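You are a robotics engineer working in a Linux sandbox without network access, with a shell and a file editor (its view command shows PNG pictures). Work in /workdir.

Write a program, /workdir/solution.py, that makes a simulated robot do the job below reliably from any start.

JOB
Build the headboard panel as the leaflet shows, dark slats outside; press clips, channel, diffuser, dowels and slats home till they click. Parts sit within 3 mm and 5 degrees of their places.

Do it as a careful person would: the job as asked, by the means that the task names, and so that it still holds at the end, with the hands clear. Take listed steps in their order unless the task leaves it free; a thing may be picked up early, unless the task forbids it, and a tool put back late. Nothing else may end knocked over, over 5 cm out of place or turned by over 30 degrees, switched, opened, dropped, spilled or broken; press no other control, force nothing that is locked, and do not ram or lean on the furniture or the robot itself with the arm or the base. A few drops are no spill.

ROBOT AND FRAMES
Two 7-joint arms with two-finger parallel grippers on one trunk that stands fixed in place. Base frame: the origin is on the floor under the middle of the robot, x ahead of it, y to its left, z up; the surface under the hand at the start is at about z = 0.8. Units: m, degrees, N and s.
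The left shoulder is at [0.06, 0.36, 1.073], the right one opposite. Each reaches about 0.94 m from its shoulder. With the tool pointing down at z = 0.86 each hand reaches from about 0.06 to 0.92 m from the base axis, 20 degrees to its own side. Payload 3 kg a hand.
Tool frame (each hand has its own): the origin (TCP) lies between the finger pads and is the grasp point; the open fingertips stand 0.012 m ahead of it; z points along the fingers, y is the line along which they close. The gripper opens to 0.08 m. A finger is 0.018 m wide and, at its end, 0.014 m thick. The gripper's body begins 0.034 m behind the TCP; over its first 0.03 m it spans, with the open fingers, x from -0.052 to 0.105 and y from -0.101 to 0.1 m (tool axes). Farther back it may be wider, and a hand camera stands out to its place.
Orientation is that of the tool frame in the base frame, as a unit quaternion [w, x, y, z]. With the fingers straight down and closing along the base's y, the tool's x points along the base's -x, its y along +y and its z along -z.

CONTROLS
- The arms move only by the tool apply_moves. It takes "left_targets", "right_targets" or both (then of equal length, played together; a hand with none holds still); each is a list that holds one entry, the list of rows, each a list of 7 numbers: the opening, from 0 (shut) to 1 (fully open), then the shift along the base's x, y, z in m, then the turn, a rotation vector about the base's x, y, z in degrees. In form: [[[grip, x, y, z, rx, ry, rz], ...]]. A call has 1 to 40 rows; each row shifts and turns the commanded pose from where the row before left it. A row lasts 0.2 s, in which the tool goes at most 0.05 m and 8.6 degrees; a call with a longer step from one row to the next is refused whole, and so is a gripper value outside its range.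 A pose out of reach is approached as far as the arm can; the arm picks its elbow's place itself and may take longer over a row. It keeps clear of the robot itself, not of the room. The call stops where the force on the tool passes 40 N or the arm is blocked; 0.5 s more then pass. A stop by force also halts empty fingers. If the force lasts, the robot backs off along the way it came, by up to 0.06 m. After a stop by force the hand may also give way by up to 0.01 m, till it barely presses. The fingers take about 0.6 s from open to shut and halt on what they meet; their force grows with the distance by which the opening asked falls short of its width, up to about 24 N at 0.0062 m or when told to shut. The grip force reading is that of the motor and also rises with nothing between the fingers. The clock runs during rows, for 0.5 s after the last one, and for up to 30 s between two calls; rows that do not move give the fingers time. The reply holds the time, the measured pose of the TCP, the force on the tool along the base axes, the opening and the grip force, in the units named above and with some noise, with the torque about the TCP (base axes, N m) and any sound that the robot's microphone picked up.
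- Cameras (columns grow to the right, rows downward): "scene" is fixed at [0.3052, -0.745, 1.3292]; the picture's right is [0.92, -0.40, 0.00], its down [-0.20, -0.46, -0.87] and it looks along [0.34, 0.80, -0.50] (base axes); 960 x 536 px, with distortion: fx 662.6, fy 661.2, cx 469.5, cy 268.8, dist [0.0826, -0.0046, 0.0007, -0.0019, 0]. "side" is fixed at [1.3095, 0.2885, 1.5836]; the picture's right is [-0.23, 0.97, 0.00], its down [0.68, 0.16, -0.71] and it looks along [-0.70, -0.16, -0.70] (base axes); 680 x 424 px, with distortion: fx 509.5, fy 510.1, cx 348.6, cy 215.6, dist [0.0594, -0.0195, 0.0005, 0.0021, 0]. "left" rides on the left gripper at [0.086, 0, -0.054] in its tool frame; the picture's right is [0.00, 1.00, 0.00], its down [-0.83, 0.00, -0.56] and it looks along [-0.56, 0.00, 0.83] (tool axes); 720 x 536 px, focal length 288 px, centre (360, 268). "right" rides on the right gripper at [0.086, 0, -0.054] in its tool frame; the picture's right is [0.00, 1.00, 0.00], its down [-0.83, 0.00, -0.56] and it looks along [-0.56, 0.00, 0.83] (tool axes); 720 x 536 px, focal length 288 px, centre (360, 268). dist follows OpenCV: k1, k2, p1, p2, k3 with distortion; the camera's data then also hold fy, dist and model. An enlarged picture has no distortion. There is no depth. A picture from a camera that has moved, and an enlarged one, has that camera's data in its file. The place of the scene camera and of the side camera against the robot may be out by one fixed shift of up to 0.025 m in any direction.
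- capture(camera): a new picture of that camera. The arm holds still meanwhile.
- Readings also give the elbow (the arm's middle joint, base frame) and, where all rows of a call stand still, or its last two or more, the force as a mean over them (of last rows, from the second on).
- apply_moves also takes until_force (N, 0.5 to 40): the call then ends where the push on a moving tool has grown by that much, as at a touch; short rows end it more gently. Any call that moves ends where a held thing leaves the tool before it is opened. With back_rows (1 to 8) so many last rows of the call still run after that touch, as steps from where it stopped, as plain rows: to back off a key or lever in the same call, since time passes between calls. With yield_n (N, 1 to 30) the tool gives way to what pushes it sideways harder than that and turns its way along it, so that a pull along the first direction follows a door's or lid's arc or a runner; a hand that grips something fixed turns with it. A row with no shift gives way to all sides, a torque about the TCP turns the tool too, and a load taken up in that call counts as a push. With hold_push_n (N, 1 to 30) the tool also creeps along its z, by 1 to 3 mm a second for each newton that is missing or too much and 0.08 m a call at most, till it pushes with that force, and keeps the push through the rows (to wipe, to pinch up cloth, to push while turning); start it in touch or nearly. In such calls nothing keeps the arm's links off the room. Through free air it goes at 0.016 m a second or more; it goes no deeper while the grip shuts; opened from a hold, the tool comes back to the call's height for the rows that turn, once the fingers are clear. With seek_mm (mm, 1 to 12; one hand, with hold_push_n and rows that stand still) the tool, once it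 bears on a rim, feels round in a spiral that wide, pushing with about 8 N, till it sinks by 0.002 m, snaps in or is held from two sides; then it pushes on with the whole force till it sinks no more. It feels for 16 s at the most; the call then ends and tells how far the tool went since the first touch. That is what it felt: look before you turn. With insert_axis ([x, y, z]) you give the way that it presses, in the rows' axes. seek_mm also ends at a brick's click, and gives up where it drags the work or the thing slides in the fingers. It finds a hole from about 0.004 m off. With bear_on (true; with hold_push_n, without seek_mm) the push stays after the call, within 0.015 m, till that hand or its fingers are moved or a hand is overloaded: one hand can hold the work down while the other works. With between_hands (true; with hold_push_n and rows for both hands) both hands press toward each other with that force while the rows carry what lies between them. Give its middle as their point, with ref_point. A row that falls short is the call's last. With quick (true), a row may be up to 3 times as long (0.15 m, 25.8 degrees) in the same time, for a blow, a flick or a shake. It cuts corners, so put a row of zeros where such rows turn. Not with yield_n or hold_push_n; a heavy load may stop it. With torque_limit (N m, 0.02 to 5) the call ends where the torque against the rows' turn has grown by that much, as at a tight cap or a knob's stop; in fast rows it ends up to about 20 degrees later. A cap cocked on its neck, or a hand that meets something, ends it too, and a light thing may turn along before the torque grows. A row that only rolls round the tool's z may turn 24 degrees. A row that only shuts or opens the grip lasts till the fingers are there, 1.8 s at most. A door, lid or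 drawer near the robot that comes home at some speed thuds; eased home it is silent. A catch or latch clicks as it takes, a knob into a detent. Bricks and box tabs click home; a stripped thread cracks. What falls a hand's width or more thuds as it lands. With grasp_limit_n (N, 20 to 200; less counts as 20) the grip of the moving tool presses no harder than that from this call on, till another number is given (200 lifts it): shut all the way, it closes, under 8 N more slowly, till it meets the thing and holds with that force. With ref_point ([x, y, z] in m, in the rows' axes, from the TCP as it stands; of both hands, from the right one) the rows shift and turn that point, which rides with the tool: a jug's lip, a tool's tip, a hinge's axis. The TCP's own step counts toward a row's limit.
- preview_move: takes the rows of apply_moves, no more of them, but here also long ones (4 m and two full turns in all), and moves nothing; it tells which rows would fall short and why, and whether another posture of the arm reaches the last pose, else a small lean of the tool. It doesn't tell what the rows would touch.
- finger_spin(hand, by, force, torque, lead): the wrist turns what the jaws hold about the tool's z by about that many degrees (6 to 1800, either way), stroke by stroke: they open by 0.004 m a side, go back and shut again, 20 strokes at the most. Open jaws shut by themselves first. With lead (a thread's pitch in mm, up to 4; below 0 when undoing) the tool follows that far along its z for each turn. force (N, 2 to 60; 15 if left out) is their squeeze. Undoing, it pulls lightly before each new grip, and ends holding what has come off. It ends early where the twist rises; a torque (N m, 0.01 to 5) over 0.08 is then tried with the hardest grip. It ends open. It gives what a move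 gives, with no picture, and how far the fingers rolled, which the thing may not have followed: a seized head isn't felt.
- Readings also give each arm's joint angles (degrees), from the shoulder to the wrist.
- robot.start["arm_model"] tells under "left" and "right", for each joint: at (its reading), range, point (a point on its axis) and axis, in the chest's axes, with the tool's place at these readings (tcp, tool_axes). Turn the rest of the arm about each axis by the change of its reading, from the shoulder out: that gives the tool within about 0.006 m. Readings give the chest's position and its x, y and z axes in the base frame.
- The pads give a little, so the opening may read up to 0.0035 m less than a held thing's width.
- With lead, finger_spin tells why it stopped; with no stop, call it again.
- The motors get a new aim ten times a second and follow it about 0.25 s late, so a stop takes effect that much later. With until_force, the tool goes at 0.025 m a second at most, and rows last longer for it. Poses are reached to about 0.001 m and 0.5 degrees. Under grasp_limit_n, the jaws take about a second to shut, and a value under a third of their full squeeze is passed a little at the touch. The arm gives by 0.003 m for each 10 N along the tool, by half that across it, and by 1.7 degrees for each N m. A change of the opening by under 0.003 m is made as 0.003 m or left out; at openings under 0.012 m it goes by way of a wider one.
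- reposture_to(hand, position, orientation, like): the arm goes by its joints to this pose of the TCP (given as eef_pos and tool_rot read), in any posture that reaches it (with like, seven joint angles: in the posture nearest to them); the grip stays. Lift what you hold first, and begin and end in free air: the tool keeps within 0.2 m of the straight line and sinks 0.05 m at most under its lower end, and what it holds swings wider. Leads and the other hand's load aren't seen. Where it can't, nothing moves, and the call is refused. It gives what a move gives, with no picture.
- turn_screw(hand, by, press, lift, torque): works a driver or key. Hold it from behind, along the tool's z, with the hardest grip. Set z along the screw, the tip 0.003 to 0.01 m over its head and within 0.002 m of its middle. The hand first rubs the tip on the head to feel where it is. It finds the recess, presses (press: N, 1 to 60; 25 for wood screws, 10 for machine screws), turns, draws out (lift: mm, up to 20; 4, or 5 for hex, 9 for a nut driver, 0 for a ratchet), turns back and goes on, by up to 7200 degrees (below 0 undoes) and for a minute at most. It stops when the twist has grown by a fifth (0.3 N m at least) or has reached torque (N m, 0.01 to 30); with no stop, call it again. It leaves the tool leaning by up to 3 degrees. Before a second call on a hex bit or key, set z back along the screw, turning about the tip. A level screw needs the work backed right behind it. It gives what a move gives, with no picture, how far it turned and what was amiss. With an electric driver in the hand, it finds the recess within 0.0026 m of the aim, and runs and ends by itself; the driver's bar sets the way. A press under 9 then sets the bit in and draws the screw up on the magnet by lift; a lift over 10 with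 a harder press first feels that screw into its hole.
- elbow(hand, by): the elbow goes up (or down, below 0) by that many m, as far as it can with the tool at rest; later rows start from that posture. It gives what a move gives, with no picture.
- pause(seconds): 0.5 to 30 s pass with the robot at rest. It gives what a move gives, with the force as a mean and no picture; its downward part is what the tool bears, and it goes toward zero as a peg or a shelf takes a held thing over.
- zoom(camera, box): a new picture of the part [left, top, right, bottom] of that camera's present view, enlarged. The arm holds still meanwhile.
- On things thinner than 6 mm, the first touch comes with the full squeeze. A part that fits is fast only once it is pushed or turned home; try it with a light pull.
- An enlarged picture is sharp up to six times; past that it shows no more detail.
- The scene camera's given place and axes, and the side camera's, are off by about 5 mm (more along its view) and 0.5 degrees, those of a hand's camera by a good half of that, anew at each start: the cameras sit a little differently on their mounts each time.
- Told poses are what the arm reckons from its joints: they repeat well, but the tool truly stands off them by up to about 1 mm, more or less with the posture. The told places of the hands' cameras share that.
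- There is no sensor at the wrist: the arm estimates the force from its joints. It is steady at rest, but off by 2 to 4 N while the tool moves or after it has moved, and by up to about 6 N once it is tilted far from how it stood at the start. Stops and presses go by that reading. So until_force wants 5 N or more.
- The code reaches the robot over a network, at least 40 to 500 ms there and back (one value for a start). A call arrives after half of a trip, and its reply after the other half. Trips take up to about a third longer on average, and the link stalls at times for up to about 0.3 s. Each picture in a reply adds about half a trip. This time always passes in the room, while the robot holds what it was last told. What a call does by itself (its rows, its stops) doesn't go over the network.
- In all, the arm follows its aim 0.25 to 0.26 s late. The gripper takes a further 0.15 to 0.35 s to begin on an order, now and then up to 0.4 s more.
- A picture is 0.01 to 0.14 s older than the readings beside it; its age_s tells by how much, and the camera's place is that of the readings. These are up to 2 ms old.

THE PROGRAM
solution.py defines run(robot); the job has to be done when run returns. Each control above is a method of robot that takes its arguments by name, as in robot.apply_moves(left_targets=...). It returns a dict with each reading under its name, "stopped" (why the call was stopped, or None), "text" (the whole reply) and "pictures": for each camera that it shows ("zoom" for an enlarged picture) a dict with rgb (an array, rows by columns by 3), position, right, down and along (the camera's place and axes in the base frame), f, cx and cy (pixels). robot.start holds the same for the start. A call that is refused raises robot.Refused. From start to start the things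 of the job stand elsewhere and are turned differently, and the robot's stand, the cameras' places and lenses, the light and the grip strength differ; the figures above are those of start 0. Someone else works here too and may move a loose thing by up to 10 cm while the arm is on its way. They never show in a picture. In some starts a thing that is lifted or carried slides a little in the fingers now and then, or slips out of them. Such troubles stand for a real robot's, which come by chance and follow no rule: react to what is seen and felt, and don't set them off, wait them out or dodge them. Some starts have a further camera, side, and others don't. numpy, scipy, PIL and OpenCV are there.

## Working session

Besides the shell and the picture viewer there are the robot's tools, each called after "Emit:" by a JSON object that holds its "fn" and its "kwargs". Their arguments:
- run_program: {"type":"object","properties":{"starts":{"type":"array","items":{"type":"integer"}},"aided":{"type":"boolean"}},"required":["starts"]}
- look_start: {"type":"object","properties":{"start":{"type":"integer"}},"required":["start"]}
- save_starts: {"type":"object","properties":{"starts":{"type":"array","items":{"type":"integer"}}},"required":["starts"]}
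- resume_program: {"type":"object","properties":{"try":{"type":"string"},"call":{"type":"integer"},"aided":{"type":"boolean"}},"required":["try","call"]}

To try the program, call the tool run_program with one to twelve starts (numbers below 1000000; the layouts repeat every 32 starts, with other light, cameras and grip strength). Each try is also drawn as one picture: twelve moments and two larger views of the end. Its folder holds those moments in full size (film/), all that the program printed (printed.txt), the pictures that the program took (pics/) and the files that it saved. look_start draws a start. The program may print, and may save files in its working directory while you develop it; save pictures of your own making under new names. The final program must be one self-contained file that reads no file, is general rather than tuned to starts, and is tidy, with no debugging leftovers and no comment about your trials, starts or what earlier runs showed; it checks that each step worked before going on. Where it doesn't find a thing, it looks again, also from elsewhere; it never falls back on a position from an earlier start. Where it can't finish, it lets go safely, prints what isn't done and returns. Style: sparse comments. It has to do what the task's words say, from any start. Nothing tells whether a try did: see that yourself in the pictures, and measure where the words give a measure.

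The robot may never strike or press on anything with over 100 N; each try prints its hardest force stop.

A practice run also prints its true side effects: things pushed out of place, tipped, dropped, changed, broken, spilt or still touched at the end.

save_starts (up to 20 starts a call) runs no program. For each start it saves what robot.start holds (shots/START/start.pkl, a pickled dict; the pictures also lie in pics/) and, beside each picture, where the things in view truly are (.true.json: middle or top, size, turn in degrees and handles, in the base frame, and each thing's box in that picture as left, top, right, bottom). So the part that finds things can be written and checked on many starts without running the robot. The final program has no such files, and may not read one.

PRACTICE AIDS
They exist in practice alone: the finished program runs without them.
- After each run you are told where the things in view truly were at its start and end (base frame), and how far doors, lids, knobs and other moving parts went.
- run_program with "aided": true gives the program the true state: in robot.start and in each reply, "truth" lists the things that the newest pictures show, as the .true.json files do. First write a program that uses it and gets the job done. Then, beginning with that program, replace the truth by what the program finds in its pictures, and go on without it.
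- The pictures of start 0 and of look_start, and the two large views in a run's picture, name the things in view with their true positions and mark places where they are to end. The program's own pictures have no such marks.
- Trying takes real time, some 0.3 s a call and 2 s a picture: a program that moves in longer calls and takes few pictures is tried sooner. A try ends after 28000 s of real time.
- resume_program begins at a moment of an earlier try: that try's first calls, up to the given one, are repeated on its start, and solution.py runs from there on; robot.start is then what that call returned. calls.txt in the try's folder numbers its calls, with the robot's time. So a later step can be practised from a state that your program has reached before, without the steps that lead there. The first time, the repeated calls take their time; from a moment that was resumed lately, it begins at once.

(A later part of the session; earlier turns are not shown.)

```bash
cd /workdir && sed -n 1,290p src/h_job.py
```

```text
class Attempt:
    """One part on its way into one home."""

    def __init__(self, hand, home):
        self.hand, self.home, self.snaps, self.seated = hand, home, Hand.snaps, False

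    @property
    def felt(self):
        return self.seated or Hand.snaps > self.snaps


class Job:
    def __init__(self, robot):
        self.robot = robot
        self.hands = [Hand(robot, "right"), Hand(robot, "left")]
        self.loose, self.placed, self.letdowns, self.mirages = [], [], [], []
        self.wanted = {RACK: 1, **{shape: len(homes) for shape, homes in STEPS}}
        self.board, self.tried = Pose([0.6, 0, 0.827]), None

    def partner(self, hand):
        return self.hands[hand is self.hands[0]]

    def built(self, board):
        return [Thing(t.shape, board @ t.pose) for t in FIXTURES + self.placed]

    def obstacles(self, hand, without=None):
        return (self.built(hand.board) + [Thing(t.shape, hand.board @ t.pose) for t in KEEP_OUT]
                + [t for t in self.loose if t is not without])

    def level(self, hand, pose):
        """The tool's height at which the fingers and their load pass over all that is on the bench."""
        hanging = -(hand.load.pose @ hand.load.shape.corners @ pose.R[2]).min() if hand.load else 0.0
        return self.board.p[2] + CLEARANCE + max(hanging, TIP + 3 * MM)

    def over(self, hand, pose):
        """The tool's pose drawn back along the fingers to a level where it can move about."""
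        return pose.moved(pose.R[:, 2] * max(self.level(hand, pose) - pose.p[2], 0) / pose.R[2, 2])

    def park(self, hand):
        rest = downward([0.45, self.board.p[1] + hand.side * 0.48, 1.06])
        if hand.pose.R[2, 2] > -0.75:
            hand.repose(downward(hand.aim.p + [0, hand.side * 0.08, 0.02]))
        if not hand.is_at(rest, 5):
            hand.go(self.over(hand, hand.aim), rest)
        if max(abs(hand.joints[2]), abs(hand.joints[4])) > 30:
            hand.repose(rest)

    def prepare(self):
        for hand in self.hands:
            self.park(hand)
        for hand in self.hands:
            for attempt in range(3):
                try:
                    calibrate(hand)
                    break
                except Trouble:
                    if attempt == 2:
                        raise
            self.board = hand.board
            self.park(hand)
        self.survey()

    def survey(self, wide=False):
        """Looks over the whole bench with both hands and lists what lies loose."""
        stations = ((-.085, .02), (.06, .02), (.06, .22), (-.085, .22), (-.085, .42), (.06, .42))
        if wide:
            stations = ((-.12, .1), (.0, .1), (.12, .1), (.12, .32), (.0, .32), (-.12, .32), (-.12, .54), (.0, .54), (.12, .54))
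        views = []
        for hand in self.hands:
            self.park(self.partner(hand))
            hand.set_opening(0 if hand.holds else 0.08)
            own = []
            for x, y in stations:
                hand.go(self.over(hand, hand.aim), hand.within_reach(downward(hand.board @ vec(x, hand.side * y, 0.2))))
                own.append(hand.look())
                if len(own) == 1 and self.placed:
                    self.track_board(hand, own[0], close=False)
            hand.neutral = mat_tone(own, hand.board)
            for view in own:
                view.neutral = hand.neutral
            views += own
            self.park(hand)
        self.loose = find_loose(views, self.board, self.built(self.board), self.wanted, self.mirages)
        log("survey", [(t.shape.name, *np.round(self.board.inv() @ t.pose.p / MM).astype(int).tolist(), round(float(t.worth), 2)) for t in self.loose])  # DEV

    def reachable_homes(self, hand, thing, held, homes):
        """Homes that the part can go to straight from this grip, by way of the other hand for a lying dowel."""
        if thing.shape.rod and abs(held.R[2, 0]) < 0.7:
            hand, held = self.partner(hand), DOWEL_ALONG
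        return [home for home, _ in ways_home(hand, thing.shape, held, homes, self.built(hand.board))]

    def options(self, hand, thing, homes, scoop=False):
        """The best grips on a thing: one for fitting it at once, one for moving it."""
        best = {}
        for grip in sorted(free_grips(thing, self.obstacles(hand, thing), scoop), key=lambda g: -g.liking):
            if not hand.reaches(grip.tool, 0.712):
                continue
            score = grip.liking - 60 * max(hand.stretch(grip.tool) - 0.68, 0) - abs(wrap(hand.yaw_for(grip.tool))) / 200
            score -= 3 * sum(h is hand and np.linalg.norm(t.p - grip.tool.p) < 0.015 and t.R[:, 0] @ grip.tool.R[:, 0] > 0.9
                             for h, t in self.letdowns)
            score -= 3 * max(-hand.side * (grip.tool.p[1] - self.board.p[1]) / 0.3, 0) ** 2
            if score > best.get(False, (-99,))[0]:
                best[False] = (score, grip)
            if grip.ready and score > best.get(True, (-99,))[0]:
                if self.reachable_homes(hand, thing, squared(thing.shape, grip.tool.inv() @ thing.pose), homes):
                    best[True] = (score, grip)
        return [(score + (5 + 5 * thing.moved) * direct, hand, thing, grip, direct) for direct, (score, grip) in best.items()]

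    def choose(self, things, homes, hands=None):
        """The best of all ways to go on, or None."""
        for scoop in (False, True):
            plans = [plan for thing in things for hand in hands or self.hands for plan in self.options(hand, thing, homes, scoop)]
            if plans:
                break
        scarce = [hand for hand in self.hands if things and things[0].shape.rod and len(homes) > len(
            {id(home) for home, _ in ways_home(hand, DOWEL, DOWEL_ALONG, homes, [])})]
        on_board = [t for t in things if FIXTURES[0].covers(self.board.inv() @ t.pose.p)]
        bonus = lambda hand, thing, direct: (4 * (direct and hand in scarce and hand.side < 0) + 10 * (thing.worth > 0.7)
                                             + 8 * (thing in on_board))
        return max(plans, key=lambda plan: plan[0] + bonus(plan[1], plan[2], plan[4]), default=None)

    def inspect(self, hand, thing, grip):
        """Takes two close pictures and fits the thing and its neighbours to them."""
        shape = thing.shape
        upright = self.over(hand, downward(grip.tool.p, hand.yaw_for(grip.tool)))
        aside = upright.R[:, 1] * np.sign(upright.R[:, 1] @ (hand.shoulder - upright.p))
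        first = upright.moved(0.045 * aside - 0.03 * upright.R[:, 0] + UP * (0.09 if shape.size[0] > 0.1 else 0.035))
        self.park(self.partner(hand))
        if hand.width < 0.05:
            hand.set_opening(0.07)
        views = []
        for station in (first, upright):
            hand.go(self.over(hand, hand.aim), hand.within_reach(station))
            views.append(hand.look(thing.pose @ shape.corners, 0.03 if thing.moved else 0.022))
        others = near([t for t in self.built(hand.board) + self.loose if t is not thing], thing.pose, shape.size[0] / 2 + 0.03)
        before = thing.pose
        thing.pose, thing.worth = refine_close(shape, thing.pose, views, others)
        log("inspect", hand.name, shape.name, show(self.board.inv() @ thing.pose), "moved %.1f worth %.2f last %.2f" % (np.linalg.norm(before.p - thing.pose.p) / MM, thing.worth, merit(shape, thing.pose, views[1:], others, 0.6 * MM)))  # DEV
        if thing.worth < 0.53 or merit(shape, thing.pose, views[1:], others, 0.6 * MM) < 0.65 * thing.worth:
            self.letdowns.append((hand, grip.tool))
            self.mirages.append(Thing(shape, before))
            raise Trouble("the %s is not where it was" % shape.name)
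        for other in self.loose:
            if other is not thing and other.distance(grip.tool.p) < 0.035:
                slack = (1.5, 1.5, 1.5, 0.01, 4, 4) if other.shape.rod else (1, 1.5, 1.5, 3, 0.5, 0.5)
                other.pose = fit_pose(other.shape, other.pose, views, (2, 1), slack, [thing])[0]

    def pick(self, hand, thing, grip):
        """Grips and lifts the thing; returns its pose in the hand."""
        tool, shape = grip.tool, thing.shape
        self.letdowns.append((hand, tool))
        hand.grip = grip.opening / 0.08
        hand.go(self.over(hand, tool))
        if grip.margin < 3 * MM:
            entry = tool.moved(-tool.R[:, 2] * (0.02 if shape.size[0] > 0.1 else 0.014))
            if hand.creep(entry):
                hand.settle(entry, 0.35)
        if not hand.creep(tool):
            raise Trouble("something is in the way of the fingers at the " + shape.name)
        hand.settle(tool, 0.7)
        hand.set_opening(0)
        log("picked", hand.name, shape.name, "width %.1f of %.1f" % (hand.width / MM, (grip.width or 0) / MM), "off", (hand.pose.p - tool.p) / MM)  # DEV
        if not hand.holds or grip.width and not -4 * MM < hand.width - grip.width < 2.5 * MM:
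            hand.set_opening(grip.opening)
            raise Trouble("the grip on the %s is not right" % shape.name)
        held = squared(shape, hand.pose.inv() @ thing.pose)
        if shape.rod and abs(held.R[1, 0]) > 0.8 and hand.width < 22 * MM:
            held = Pose(held.p)
        self.loose.remove(thing)
        hand.load = Thing(shape, held)
        if not hand.creep(hand.aim.moved((-tool.R[:, 2] if stands(thing) else UP) * 0.016), 9):
            hand.set_opening(grip.opening)
            raise Trouble("the %s does not come along" % shape.name)
        self.carry(hand, Pose(self.over(hand, hand.aim).p * UP + hand.aim.p * [1, 1, 0], hand.aim.R), step=0.025)
        self.letdowns.pop()

    def carry(self, hand, *goals, step=0.04):
        hand.go(*goals, step=step)
        if not hand.holds:
            raise Trouble("the %s has slipped out" % hand.load.shape.name)

    def check_load(self, hand, view=None):
        """Measures how the part sits in the fingers."""
        load = hand.load
        view = view or hand.look(hand.pose @ load.pose @ load.shape.corners, 0.012)
        before = load.pose  # DEV
        load.pose, load.worth = refine_held(load.shape, load.pose, view)
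        log("held", hand.name, load.shape.name, before.p / MM, "->", load.pose.p / MM, "turn", rotvec(load.pose.R @ before.R.T), "worth %.2f" % load.worth)  # DEV
        if load.worth < 0.5:
            raise Trouble("the %s is not seen well in the hand" % load.shape.name)

    def useful_holds(self, thing, homes):
        """Hands and tool poses, in the thing's frame, from which it can be fitted."""
        tools = [thing.pose.inv() @ grip.tool for grip in all_grips(thing) if grip.ready and grip.liking > -3.9]
        return [(hand, tool) for hand, tool in product(self.hands, tools)
                if self.reachable_homes(hand, thing, squared(thing.shape, tool.inv()), homes)]

    def spots(self, hand):
        """Tool and part poses for setting the load down on something flat, near and roomy ones first."""
        shape, held = hand.load.shape, hand.load.pose
        tilt = np.clip(levelling_tilt(shape, held), -20, 33)
        obstacles, spots = self.obstacles(hand), []
        for yaw in (0, 90, -90, 180):
            R = hand.board.R @ downward(UP, yaw, tilt).R
            extent = abs(hand.board.R.T @ R @ held.R) @ shape.size / 2
            lift = max(MM - extent[2] - ((fingers(hand.width) - held.p) @ R[2]).min(), 0)
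            places = lattice(steps(0.12, 0.015), steps(0.42, 0.015))
            edge = abs(places) + extent[:2]
            on_board = (edge < vec(0.118, 0.126) - (0.015 if shape.size[0] < 0.1 else -0.002)).all(1)
            on_mat = (edge < (0.135, 0.41)).all(1) & (abs(places[:, 1]) - extent[1] > 0.15)
            off_holes = np.linalg.norm(places[:, None] - RINGS[:, :2], axis=-1).min(1) > 0.02
            middles = hand.board @ np.c_[places, extent[2] + MAT * on_mat][on_mat | on_board & off_holes]
            cores = middles[:, None] + np.outer(np.linspace(-0.5, 0.5, 13), R @ held.R[:, 0]) * shape.size[0]
            clear = np.min([np.where(t.top > middles[:, 2] - extent[2] + MM, t.distance(cores).min(1), 1) for t in obstacles], 0)
            for middle, gap in zip(middles, clear - shape.size[1] / 2):
                part = Pose(middle, R @ held.R)
                tool = part.moved(UP * lift) @ held.inv()
                if gap > 2 * MM and hand.reaches(tool):
                    spots.append((np.linalg.norm(tool.p - hand.pose.p) + abs(yaw) / 3000 + 10 * max(0.028 - gap, 0), tool, part))
        return [spot[1:] for spot in sorted(spots, key=lambda spot: spot[0])]

    def resting_place(self, hand, homes):
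        """A tool pose that sets the load down where it can be gripped for fitting, and the thing as it will lie."""
        shape, obstacles = hand.load.shape, self.obstacles(hand)
        hull = lattice(*(np.linspace(-s / 2, s / 2, int(s / 0.005) + 2) for s in shape.size))
        found, holds = [], None
        for tool, part in self.spots(hand):
            lying = Thing(shape, part if shape is not CLIP else Pose(part.p, rz(tool.yaw)))
            holds = self.useful_holds(lying, homes) if holds is None else holds
            takers = {h for h, grip in holds if h.reaches(lying.pose @ grip, 0.695)}
            points = np.r_[part @ hull + 3 * MM * UP, (tool @ fingers(hand.width + 0.012)).reshape(-1, 3) + 1.5 * MM * UP]
            if (takers or not found) and min(leeway(points, obstacles), room(tool @ GRIPPER_BODY, obstacles)) > 3 * MM:
                scores = [plan[0] for h in takers for plan in self.options(h, lying, homes) if plan[4]]
                found.append((max(scores, default=-99) - len(found) / 10, tool, lying))
                if not holds or found[-1][0] > 9.5 or len(found) > 15:
                    break
        if found:
            return max(found, key=lambda spot: spot[0])[1:]
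        tool = Pose([*self.board.p[:2] + (0, hand.side * 0.07), self.board.p[2] + TIP], hand.aim.R)
        return tool, Thing(shape, tool @ hand.load.pose)

    def set_down(self, hand, homes):
        tool, thing = self.resting_place(hand, homes)
        log("set down", hand.name, thing.shape.name, show(self.board.inv() @ thing.pose), "tilt %.0f" % tilt_of(tool))  # DEV
        self.carry(hand, self.over(hand, hand.aim), tool.moved(UP * (self.over(hand, tool).p[2] - tool.p[2])))
        if hand.creep(tool.moved(UP * 6 * MM)):
            hand.feel(tool.moved(-UP * 1.5 * MM), 1.5 * MM, 5)
        self.let_go(hand, 0.012)
        self.loose.append(thing)
        self.tried, thing.moved = None, True

    def let_go(self, hand, extra):
        """Opens the fingers and draws them back; where they drag something along, they open farther."""
        hand.load, clear = None, self.over(hand, hand.aim)
        for _ in range(3):
            hand.set_opening(hand.width + extra)
            hand.ease()
            if hand.feel(clear, 5 * MM, 6):
                break
            log("   drag", hand.force, hand.stopped)  # DEV
        hand.go(clear, step=0.02)

    def hand_over(self, giver):
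        """Passes a dowel that lies across one hand's fingers on, so that it points along the other's."""
        taker, side = self.partner(giver), giver.side
        meeting = vec(self.board.p[0], self.board.p[1] / 2, self.board.p[2] + 0.085)
        offer = downward(meeting, -90 * side, -45)
        offer = offer.moved(-offer.R @ giver.load.pose.p)
        approach = offer.moved(vec(0, side * 0.03, 0.04))
        self.carry(giver, downward(approach.p))
        giver.repose(approach, leaning=True)
        self.carry(giver, offer)
        self.check_load(giver)
        if not can_pass(giver.load.pose):
            giver.repose(downward(approach.p))
            return False
        dowel = taker.board @ giver.board.inv() @ giver.pose @ giver.load.pose
        R = downward(meeting, 90 * side, -45).R
        back = Pose(dowel.p - R[:, 2] * 0.095, R)
        taker.grip = 0.3
        taker.go(downward(back.p - [0, side * 0.05, 0]))
        taker.repose(back, leaning=True)
        taker.go(Pose(dowel.p - R[:, 2] * 0.038, R), step=0.02)
        view = taker.look(dowel @ DOWEL.corners, 0.015)
        seen, quality = fit_pose(DOWEL, dowel, [view], (2, 1, 0.5), (1, 1, 1, 0.01, 1, 1), [Thing(FINGERTIPS, giver.pose @ Pose(UP * MM))])
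        log("offer", (seen.p - dowel.p) @ R / MM, "q %.2f" % quality)  # DEV
        if quality < 0.5:
            raise Trouble("the dowel is not seen in the other hand")
        goal = Pose(seen.p - R[:, 2] * (TIP + max(3 * MM, 13.5 * MM + giver.load.pose.p[0])), R)
        if not taker.creep(goal):
```

```bash
cd /workdir && sed -n 290,570p src/h_job.py; cat spy.py drops.py
```

```text
        if not taker.creep(goal):
            raise Trouble("the hands are in each other's way")
        taker.settle(goal, 0.4)
        taker.set_opening(0)
        if not taker.holds:
            raise Trouble("the dowel was not taken over")
        taker.load, giver.load = Thing(DOWEL, squared(DOWEL, taker.pose.inv() @ seen)), None
        giver.set_opening(0.024)
        giver.go(giver.aim.moved(-giver.aim.R[:, 2] * 0.06), step=0.03)
        self.park(giver)
        self.carry(taker, taker.aim.moved(UP * 0.03))
        taker.repose(downward(taker.aim.p))
        return True

    def track_board(self, hand, view, close=True):
        """Follows the board, which has play in its jig and may slide with the mat; tells whether it was seen."""
        load = [Thing(hand.load.shape, view.tool @ hand.load.pose)] if hand.load else []
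        guess = hand.board
        for far in (False, True):
            if far:
                turns = [Pose(guess.p, rz(angle) @ guess.R) for angle in steps(9, 1.5)]
                guess = scan(RING_EDGES, turns, MM * lattice(steps(90, 2), steps(90, 2), (0,)), [view], 1.3 * MM, load)[0]
            others = self.built(guess)[len(FIXTURES):] + load
            board = scan(RING_EDGES, [guess], MM * lattice(steps(3, 0.75), steps(3, 0.75), (0,)), [view], 0.4 * MM, others)[0]
            board, quality = fit_pose(RING_EDGES, board, [view], (0.9, 0.6), (2, 2, 0.7, 0.1, 0.1, 0.5 + far), others)
            log("board", hand.name, "FAR" * far, (board.p - hand.board.p) / MM, "yaw %.2f q %.2f" % (board.yaw, quality))  # DEV
            if quality > 0.44 + 0.06 * far:
                board, partner = Pose(board.p, rz(board.yaw)), self.partner(hand)
                if far:
                    partner.board = self.board = board @ hand.board.inv() @ partner.board
                if far or close:
                    hand.board = board
                return True
        return False

    def beside(self, hand, tool, height, side=1):
        """A pose near this one from which the camera sees past the fingers and their load."""
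        aside = side * tool.R[:, 1] * np.sign(tool.R[:, 1] @ (self.board.p - tool.p + 0.05 * (hand.shoulder - tool.p)))
        return hand.within_reach(tool.moved(0.04 * aside + UP * (self.level(hand, tool) + height - tool.p[2])))

    def install(self, hand, homes):
        """Puts the load into one of the homes; tells whether it did, else the part has to be gripped anew."""
        load, fitting = hand.load, FITTINGS[hand.load.shape]
        home = None
        for attempt in range(4):
            ways = self.ways(hand, [home] if home else homes)
            if not ways:
                return False
            home, part = ways[0]
            self.carry(hand, self.over(hand, hand.aim), self.beside(hand, hand.board @ part @ load.pose.inv(), 0, (-1) ** attempt))
            view = hand.look()
            self.check_load(hand, view if load.shape.size[0] > 0.1 else None)
            before = hand.board
            if not self.track_board(hand, view) or np.linalg.norm(hand.board.p - before.p) > 5 * MM or not self.ways(hand, [home]):
                continue
            goal = hand.board @ part @ load.pose.inv()
            if load.shape is BAR:
                goal.p[2] = hand.board.p[2] + RIM + TIP
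            self.tried = Attempt(hand, home)
            if self.insert(hand, goal, fitting):
                return True
            height = (hand.pose.p[2] - goal.p[2]) / MM
            hand.ease()
            freed = hand.feel(hand.aim.moved(UP * max(fitting.free + 6 - height, 6) * MM), force=9)
            if height > fitting.free + 3:
                raise Trouble("something is in the way of the " + load.shape.name)
            if not freed:
                self.let_go(hand, 0.006)
                return True
        return False

    def ways(self, hand, homes):
        load = hand.load
        ways = ways_home(hand, load.shape, load.pose, homes, self.built(hand.board))
        shared = [home for home, _ in ways_home(self.partner(hand), load.shape, load.pose, homes, [])]
        return sorted(ways, key=lambda way: way[0] in shared) if load.shape.rod else ways

    def insert(self, hand, goal, fitting):
        """Lowers the load into place, presses it home and lets go; tells whether it went in."""
        shape = hand.load.shape
        height = lambda: (hand.pose.p[2] - goal.p[2]) / MM
        inward = unit((hand.shoulder - goal.p) * [1, 1, 0]) * MM
        hover = goal.moved(UP * (fitting.free + 3) * MM + 0.2 * inward)
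        self.carry(hand, Pose(hover.p * [1, 1, 0] + UP * hand.aim.p[2], hover.R))
        if hand.creep(hover):
            hand.settle(hover)
        rel = lambda tag: log("  ", tag, (hand.pose.p - goal.p) / MM, "F", hand.force, "w %.1f" % (hand.width / MM), "snaps", hand.snaps, (hand.stopped or "")[:60])  # DEV
        rel("hover")  # DEV
        hand.feel(hand.aim.moved(-UP * (height() + (-0.5 if shape is BAR else 1.5)) * MM), 2 * MM, 6)
        rel("touch")  # DEV
        if hand.holds and fitting.entered < height() < fitting.free + 3:
            tip = hand.pose.R @ hand.load.pose.p
            hand.push(7, TWIST if shape.rod else CIRCLE, ref_point=tip.tolist())
            rel("dither")  # DEV
        if hand.holds and fitting.entered < height() < fitting.free + 3:
            hand.push(10, seek_mm=3)
            rel("seek")  # DEV
        if not hand.holds:
            raise Trouble("the %s has slipped out" % shape.name)
        if height() > fitting.entered:
            return False
        last, drift = 0, 0.11 if shape.rod else 0.06
        for force in {BAR: (), RAIL: (8,), DOWEL: (13, 18)}.get(shape, (14, 20, 26)):
            if self.tried.felt or height() < -2:
                break
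            hand.push(force, np.r_[np.tile([*(inward * drift * (force - last) / 3), 0, 0, 0], (3, 1)), np.zeros((4, 6))])
            last = force
            rel("push %d" % force)  # DEV
        self.tried.seated = not fitting.clicks and height() < 1.8
        self.let_go(hand, 0.012 if shape is BAR else 0.006)
        return True

    def offset(self, hand, shape, home, side):
        """Looks at a part in its home; returns how far it is off (mm, in the board's axes), or None."""
        place = hand.board @ home.p
        yaw = hand.yaw if abs(wrap(hand.yaw - home.yaw, 180)) < 20 or shape.size[0] < 0.1 else home.yaw
        hand.grip = max(hand.grip, 0.6)
        hand.go(self.over(hand, hand.aim), self.beside(hand, downward(place, yaw), 0.02, side))
        view = hand.look()
        self.placed.append(Thing(shape, home))
        self.track_board(hand, view)
        self.placed.pop()
        pose, worth = refine_placed(shape, hand.board @ home, view, self.built(hand.board))
        found = hand.board.inv() @ pose
        gaps = np.array([found @ end - home @ end for end in (vec(shape.size[0] / 2, 0, 0) * s for s in (-1, 1))]) / MM
        log("placed", shape.name, "gaps", gaps.ravel(), "worth %.2f" % worth, "felt", self.tried.felt)  # DEV
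        return abs(gaps).max(0) if worth > 0.45 else None

    def press(self, hand, shape, home, step):
        """Presses on the middle of the part with shut fingertips, ever harder till it clicks."""
        point = home.p * [1, 1, 0] + vec(0, 0.05 * hand.side * (shape is RAIL), Thing(shape, home).top + TIP)
        tool = hand.board @ downward(point, -90 * hand.side if shape is RAIL else 0)
        hand.grip = 0.0
        hand.go(self.over(hand, hand.aim), self.over(hand, tool))
        hand.feel(tool.moved(-UP * 2 * MM), force=6)
        row, clicks = [0, *(step * (0.15 * hand.inward - UP)), 0, 0, 0], FITTINGS[shape].clicks
        for _ in range(int(9 * MM / step) + 1 if clicks else 1):
            free = hand.play([row] * 3 + hand.still(1))
            log("   top", (hand.pose.p - tool.p) / MM, hand.force, hand.snaps, (hand.stopped or "")[:70])  # DEV
            if not free or self.tried.felt:
                break
        hand.go(self.over(hand, tool), step=0.015)

    def secure(self, shape, homes):
        """Makes sure that the part just tried is home, pressing it again if need be, and ticks that home off."""
        tried, hand, home, clicks = self.tried, self.tried.hand, self.tried.home, FITTINGS[shape].clicks
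        if hand.stretch(downward(hand.board @ home.p)) > 0.706:
            hand = self.partner(hand)
        self.park(self.partner(hand))
        for step in (1.5 * MM, 3 * MM, 5 * MM, None):
            gaps = self.offset(hand, shape, home, 1)
            if gaps is None or gaps[:2].max() > 2.8:
                gaps = self.offset(hand, shape, home, -1)
            if gaps is None and tried.felt:
                break
            if gaps is None or gaps[:2].max() > 2.8 or gaps[2] > 2.2 and (step is None or shape is BAR):
                self.tried = None
                raise Trouble("the %s does not sit in its place" % shape.name)
            if gaps[2] <= 2.2 and (tried.felt or not clicks or step is None):
                break
            self.press(hand, shape, home, step)
        if clicks and not tried.felt:
            print("One %s is in its place and was pressed hard, but no click was heard." % shape.name)
        self.placed.append(Thing(shape, home))
        self.wanted[shape] -= 1
        self.tried = None
        homes.remove(home)

    def advance(self, shape, homes):
        """Fits one part, or at least brings one to a better place."""
        things = [t for t in self.loose if t.shape is shape]
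        for thing, home in product(things, homes):
            if is_over(self.board.inv() @ thing.pose, home, shape):
                self.tried = Attempt(min(self.hands, key=lambda h: h.stretch(downward(thing.pose.p))), home)
                self.loose.remove(thing)
                return
        plan = self.choose(things, homes)
        if plan is None:
            raise Trouble("no %s is found that can be gripped" % shape.name)
        promise, hand, thing, grip, _ = plan
        self.inspect(hand, thing, grip)
        plan = self.choose([thing], homes, [hand])
        if plan is None or plan[0] < promise - 4:
            return
        _, _, _, grip, direct = plan
        log("plan", hand.name, shape.name, "direct" if direct else "move", "score %.1f margin %.1f opening %.1f" % (plan[0], grip.margin / MM, grip.opening / MM), show(self.board.inv() @ grip.tool @ Pose([0, 0, 0], DOWN)))  # DEV
        self.pick(hand, thing, grip)
        if direct and shape.rod and not stands(thing):
            direct = self.hand_over(hand)
            hand = self.partner(hand) if direct else hand
        if not (direct and self.install(hand, homes)):
            self.set_down(hand, homes)

    def recover(self, homes):
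        """Empties both hands and draws them back."""
        for hand in sorted(self.hands, key=lambda h: h.holds):
            for _ in range(3):
                try:
                    hand.wait()
                    hand.aim = hand.pose
                    if hand.pose.R[2, 2] > -0.75:
                        hand.go(hand.aim.moved(-hand.aim.R[:, 2] * 0.05), step=0.02)
                        hand.repose(downward(hand.aim.p + [0, hand.side * 0.05, 0]))
                    if hand.holds and hand.load:
                        self.set_down(hand, homes)
                    hand.load = None
                    hand.go(self.over(hand, hand.aim), step=0.015)
                    self.park(hand)
                    break
                except (Trouble, self.robot.Refused) as trouble:
                    log("recover:", trouble)  # DEV
                    continue

    def complete(self, shape, homes):
        """Fills the homes; after a setback it looks everything over again."""
        stale, effort, setbacks = False, 0, 0
        while homes:
            count = len(homes)
            try:
                if self.tried:
                    self.secure(shape, homes)
                elif stale:
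                    self.survey(wide=setbacks > 1 and (setbacks % 2 or not any(t.shape is shape for t in self.loose)))
                    stale = False
                else:
                    self.advance(shape, homes)
            except (Trouble, self.robot.Refused) as trouble:
                log("TROUBLE", trouble)  # DEV
                give_up()  # DEV
                stale, setbacks = True, setbacks + 1
                if setbacks > 8:
                    raise
                self.recover(homes)
            effort, setbacks = (effort + 1, setbacks) if len(homes) == count else (0, 0)
            if effort > 40:
                raise Trouble("the %s cannot be brought home" % shape.name)


def can_pass(held):
    return -17 * MM < held.p[0] < -8.5 * MM and 3 * MM < held.p[2] < 12 * MM and abs(held.R[2, 0]) < 0.12


def is_over(pose, home, shape):
    """Whether the part has entered this home."""
    gap = (pose.p - home.p) / MM
    return (np.linalg.norm(gap[:2]) < 2.5 and gap[2] < FITTINGS[shape].entered and abs(pose.R[:, 0] @ home.R[:, 0]) > 0.995
            and (shape.rod or pose.R[2, 2] > 0.9))


FINGERTIPS = Shape("fingertips", (18, 38, 23))
TWIST = np.outer((8, 8, -8, -8, -8, -8, 8, 8, 0), (0, 0, 0, 0, 0, 1))
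CIRCLE = np.pad(np.diff(np.r_[[[0, 0, 0]], circle(8)[0], [[1, 0, 0], [0, 0, 0]]], axis=0) * 0.9 * MM, ((0, 0), (0, 3)))


def run(robot):
    robot = Spy(robot)  # DEV
    job = Job(robot)
    try:
        if not restore(job):  # DEV
          job.prepare()  # DEV2
        for shape, homes in STEPS:
            homes = [h for h in homes if not any(np.allclose(t.pose.p, h.p) for t in job.placed)]  # DEV
            if homes:  # DEV
              job.complete(shape, list(homes))  # DEV2
        for hand in job.hands:
            job.park(hand)
        print("The panel is assembled.")
    except (Trouble, robot.Refused) as trouble:
        job.recover([])
        missing = ", ".join("%d x %s" % (job.wanted[shape], shape.name) for shape, _ in STEPS if job.wanted[shape])
        print("Stopped, because %s. Not fitted: %s." % (trouble, missing))


import pickle, os, time, traceback, glob
np.set_printoptions(suppress=True, precision=1, linewidth=200)
LOG = None
CALLS = [0]
META = []
def log(*a):
    global LOG
    if LOG is None: LOG = open('log.txt', 'w', buffering=1)
    print('%4d' % CALLS[0], *a, file=LOG)
def show(p): return '%s yaw %.1f rv %s' % (np.round(p.p * 1e3, 1), p.yaw, np.round(rotvec(rz(-p.yaw) @ p.R)[:2], 1))
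def seen(h, v):
    with open('views.pkl', 'ab') as f:
        pickle.dump(dict(call=CALLS[0], hand=h.name, f=v.f, cx=v.centre[0] + .5, cy=v.centre[1] + .5, tp=v.tool.p, tR=v.tool.R, op=v.opening, mp=h.mount.p, mR=h.mount.R, neutral=h.neutral,
                         board=None if h.board is None else (h.board.p, h.board.R), load=None if h.load is None else (h.load.shape.name, h.load.pose.p, h.load.pose.R)), f)
class Spy:
    def __init__(s, robot):
        s.r = robot; s.Refused = robot.Refused; s.start = robot.start; s.f = open('trace.txt', 'w', buffering=1)
        if 'arm_model' not in s.start: s.start['arm_model'] = pickle.load(open('/workdir/shots/2/start.pkl', 'rb'))['arm_model']
    def __getattr__(s, n):
        def call(**k):
            try: r = getattr(s.r, n)(**k)
            except s.Refused as e:
                print(CALLS[0], n, 'REFUSED', e, file=s.f); raise
            CALLS[0] += 1
            if n not in ('capture', 'zoom'):
                h = k.get('hand') or ('left' if 'left_targets' in k else 'right')
                who = '/'.join(f.name for f in traceback.extract_stack()[-5:-1])
                extra = [l for l in r['text'].split('\n') if not l.startswith(('left', 'right', 'chest', 'clock', 'stops so'))]
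                print(CALLS[0], 't%.0f cpu%.0f' % (r['clock'], time.process_time()), who, h[0], np.array(r[h + '_eef_pos']) * 1e3, 'F', np.array(r[h + '_wrist_force']), 'w%.1f' % (r[h + '_gripper_width'] * 1e3),
                      np.round(r[h + '_joint angles'], 2 if 'settle' in who else 0).tolist(), {a: b for a, b in k.items() if a in ('until_force', 'hold_push_n', 'seek_mm')} or '', extra or '', file=s.f)
            return r
        return call
NAMES = {s.name: s for s in (RACK, RAIL, PALE, DARK, BAR, DIFFUSER, CHANNEL, DOWEL, CLIP)}
def _t(ts): return [(t.shape.name, t.pose.p, t.pose.R, t.worth) for t in ts]
_advance = Job.advance
def advance(job, shape, homes):
    pickle.dump(dict(call=CALLS[0], loose=_t(job.loose), placed=_t(job.placed), wanted={s.name: n for s, n in job.wanted.items()}, board=(job.board.p, job.board.R),
                     hands=[(h.mount.p, h.mount.R, h.board.p, h.board.R, h.neutral, h.grip, h.aim.p, h.aim.R) for h in job.hands]), open('state_%04d.pkl' % CALLS[0], 'wb'))
    log('--- advance', shape.name, len(homes), 'cpu %.0f' % time.process_time())
    return _advance(job, shape, homes)
Job.advance = advance
def load_state(job, f):
    S = pickle.load(open(f, 'rb')); T = lambda l: [Thing(NAMES[n], Pose(p, R), w) for n, p, R, w in l]
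    job.loose, job.placed, job.wanted, job.board = T(S['loose']), T(S['placed']), {NAMES[n]: c for n, c in S['wanted'].items()}, Pose(*S['board'])
    for h, c in zip(job.hands, S['hands']):
        h.mount, h.board, h.neutral, h.grip, h.aim = Pose(*c[:2]), Pose(*c[2:4]), c[4], c[5], Pose(*c[6:])
    return S
def restore(job):
    if job.robot.start['clock'] < .5: return False
    CALLS[0] = load_state(job, open('/workdir/resume.txt').read().strip())['call']
    return True
TROUBLES = [0]
def give_up(limit=14):
    TROUBLES[0] += 1
    if TROUBLES[0] >= limit: raise Trouble('DEV LIMIT')


# development only: lets the load fall now and then, to practise the recovery
RNG = [None]; DROPPED = {}
_play = Hand.play
def play(hand, rows, **options):
    if RNG[0] is None: RNG[0] = np.random.default_rng(int(abs(hand.robot.start['left_eef_pos'][0]) * 1e5) + int(time.time()) % 1000)
    rows = [list(r) for r in rows]
    if hand.load and hand.holds and not options and all(r[0] == 0 for r in rows):
        sh = hand.load.shape; moving = [k for k, r in enumerate(rows) if np.linalg.norm(r[1:4]) > 1e-4]
        path = sum(np.linalg.norm(r[1:4]) for r in rows)
        rate, most = {DOWEL: (0.7, 3), CLIP: (1.5, 1)}.get(sh, (3.0, 2 if sh.name in ('rail', 'pale slat', 'dark slat') else 1))
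        if moving and DROPPED.get(sh.name, 0) < most and RNG[0].random() < 1 - np.exp(-rate * path):
            k = int(RNG[0].choice(moving)); DROPPED[sh.name] = DROPPED.get(sh.name, 0) + 1
            for r in rows[k:]: r[0] = min((hand.width + 0.008) / 0.08, 1)
            log('DROP', sh.name, 'row', k, 'of', len(moving))
            _play(hand, rows); hand.set_opening(0)
            return True
    return _play(hand, rows, **options)
Hand.play = play
_complete = Job.complete
FAILED = []
def complete(job, shape, homes):
    needs = {CHANNEL: CLIP, BAR: CHANNEL, DIFFUSER: BAR, PALE: DOWEL, DARK: DOWEL}.get(shape)
    if needs in FAILED: FAILED.append(shape); return
    TROUBLES[0] = 4
    try: _complete(job, shape, homes)
    except (Trouble, job.robot.Refused) as t:
        print('FAILED', shape.name, t); log('FAILED', shape.name); FAILED.append(shape); job.tried = None; job.recover([])
Job.complete = complete
```

```bash
cd /workdir && cp -r src src_024 && cat ed.py rv.py tsurvey.py crop.py dev.py && ls runs | tail -22 && ls runs/024_start160 | head -20
```

```text
def sub(f,a,b):
    f='/workdir/src/'+f+'.py' if '.' not in f else f
    s=open(f).read(); assert s.count(a)==1,(f,a,s.count(a)); open(f,'w').write(s.replace(a,b))
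from dev import *
from PIL import Image
def rundir(r):
    return r if '/' in r else sorted(glob.glob('/workdir/runs/*'+r))[-1]
def metas(r):
    out=[]
    with open(rundir(r)+'/views.pkl','rb') as f:
        while True:
            try: out.append(pickle.load(f))
            except EOFError: break
    fs=sorted((f for f in glob.glob(rundir(r)+'/pics/*.png') if not os.path.basename(f).startswith('000_')),key=lambda f:int(os.path.basename(f).split('_')[0]))
    for d,f in zip(out[::-1],fs[::-1]): d['file']=f
    return out
def getview(r,d,off=0):
    d=dict(d); d['rgb']=np.array(Image.open(d['file']).convert('RGB'))
    v=unpack(d); v.neutral=d['neutral']; v.call=d['call']
    v.board=None if d['board'] is None else Pose(*d['board'])
    v.load=None if d['load'] is None else Thing(NAMES[d['load'][0]],Pose(*d['load'][1:]))
    return v
def views(r,a,b=None,off=0):
    return [getview(r,d,off) for d in metas(r) if a<=d['call']<=(b or a)]
def save(ims,cols=2,name='m.png',w=720):
    ims=[cv2.resize(i,(w,int(w*i.shape[0]/i.shape[1])),interpolation=cv2.INTER_AREA) for i in ims]
    while len(ims)%cols: ims.append(ims[0]*0)
    Image.fromarray(np.vstack([np.hstack(ims[i:i+cols]) for i in range(0,len(ims),cols)])).save('/workdir/'+name)
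def logpose(r,call,word='inspect'):
    line=[l for l in open(rundir(r)+'/log.txt') if l.startswith('%4d %s'%(call,word))][0]
    p=vec(*map(float,line.split('[')[1].split(']')[0].split()))*MM; yaw=float(line.split('yaw')[1].split()[0]); rv_=[float(x) for x in line.split('[')[2].split(']')[0].split()]
    return Pose(p,rz(yaw)@turn(rv_+[0]))
class FakeRobot:
    Refused=KeyError
    def __init__(s): s.start=pickle.load(open('/workdir/shots/2/start.pkl','rb'))
def offjob(r,call):
    job=Job(FakeRobot()); load_state(job,rundir(r)+'/state_%04d.pkl'%call)
    for h in job.hands: h.pose=h.aim
    return job
def openhomes(job,shape):
    return [h for s,hs in STEPS if s is shape for h in hs if not any(np.allclose(t.pose.p,h.p) for t in job.placed)]
# tsurvey.py RUN CALL : redo the survey that ended at CALL
from rv import *
import time
r,call=sys.argv[1],int(sys.argv[2])
sts=[int(f[-8:-4]) for f in sorted(glob.glob(rundir(r)+'/state_*.pkl'))]
job=offjob(r,min(s for s in sts if s>=call))
M=[d for d in metas(r) if d['call']<=call and d['f']<300 and d['load'] is None]
n=int(sys.argv[3]) if len(sys.argv)>3 else 12
V=[getview(r,d) for d in M[-n:]]
for v in V: v.neutral=[h for h in job.hands if h.name==v.d['hand']][0].neutral
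t=time.time(); L=find_loose(V,job.board,job.built(job.board),job.wanted)
for x in L: print(x.shape.name,show(job.board.inv()@x.pose),'%.2f'%x.worth)
print(time.time()-t)
from rv import *
def near_view(r,call,p,half=.14,n=20,rank=0):
    """top-down-ish crop round base point p from the survey views before call"""
    M=[d for d in metas(r) if call-45<d['call']<=call and d['f']<300 and d['load'] is None][-n:]
    V=[getview(r,d) for d in M]; p=vec(*p)
    V=[v for v in V if in_sight(v,p[None])[0]]
    V.sort(key=lambda v:np.linalg.norm(v.project(p)[0]-[360,170]))
    v=V[rank]; uv,d=v.project(p); h=half*v.f/d
    Mx=np.float32([[180/h,0,240-uv[0]*180/h],[0,180/h,180-uv[1]*180/h]])
    im=cv2.warpAffine(v.rgb,Mx,(480,360),flags=cv2.INTER_CUBIC)
    cv2.putText(im,'%s@%d'%(r[-3:],v.call),(5,18),0,.6,(255,0,255),2); return im
import pickle,glob,json,sys
import numpy as np
src=''.join(open(f).read() for f in sorted(glob.glob('/workdir/src/[a-y]_*.py')))
src+=open('/workdir/spy.py').read()
exec(compile(src,'/workdir/solution.py','exec'),globals())
log=print
from montage import montage
np.set_printoptions(precision=2,suppress=True,linewidth=170)
class H0:
    def __init__(s,w,m,n=0): s.width=w; s.mount=m; s.neutral=n
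def unpack(d,mount=None):
    v=View(d,Pose(d['tp'],d['tR']),H0(d['op'],mount or (Pose(d['mp'],d['mR']) if 'mp' in d else Pose(LENS,LENS_AXES)))); v.d=d; return v
def truth(s):
    T={}
    for f in glob.glob(f'/workdir/shots/{s}/pics/*.true.json'):
        for t in json.load(open(f))['things']: T[(t['name'],tuple(t['centre']))]=t
    return list(T.values())
def overlay(v,items,r=1):
    im=v.rgb.copy()
    for sh,p in items:
        P,T=visible_edges(sh,p,v)
        for u in v.project(P)[0]: cv2.circle(im,(int(round(u[0]*4)),int(round(u[1]*4))),r*4+2,(255,0,255),-1,cv2.LINE_AA,2)
    return im
def told_view(png,mount,w=.08):
    from PIL import Image
    j=json.load(open(png[:-3]+'json')); j['rgb']=np.array(Image.open(png).convert('RGB'))
    R=Rotation.from_matrix(np.array([j['right'],j['down'],j['along']]).T@LENS_AXES.T).as_matrix()
    return View(j,Pose(j['position']-R@LENS,R),H0(w,mount))
def show(p): return '%s yaw %.1f rv %s'%(np.round(p.p*1e3,1),p.yaw,np.round(rotvec(rz(-p.yaw)@p.R)[:2],1))
022_start99
023_start99
024_start160
024_start161
024_start162
024_start163
024_start166
024_start167
024_start168
024_start169
024_start170
024_start173
024_start174
024_start175
025_start161
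025_start163
025_start164
025_start168
025_start169
025_start173
025_start174
025_start175
calls.txt
film
film.png
log.txt
pics
printed.txt
solution.py
state_0074.pkl
state_0101.pkl
state_0117.pkl
state_0147.pkl
state_0180.pkl
state_0198.pkl
state_0231.pkl
state_0262.pkl
state_0288.pkl
state_0320.pkl
state_0382.pkl
state_0434.pkl
state_0496.pkl
```

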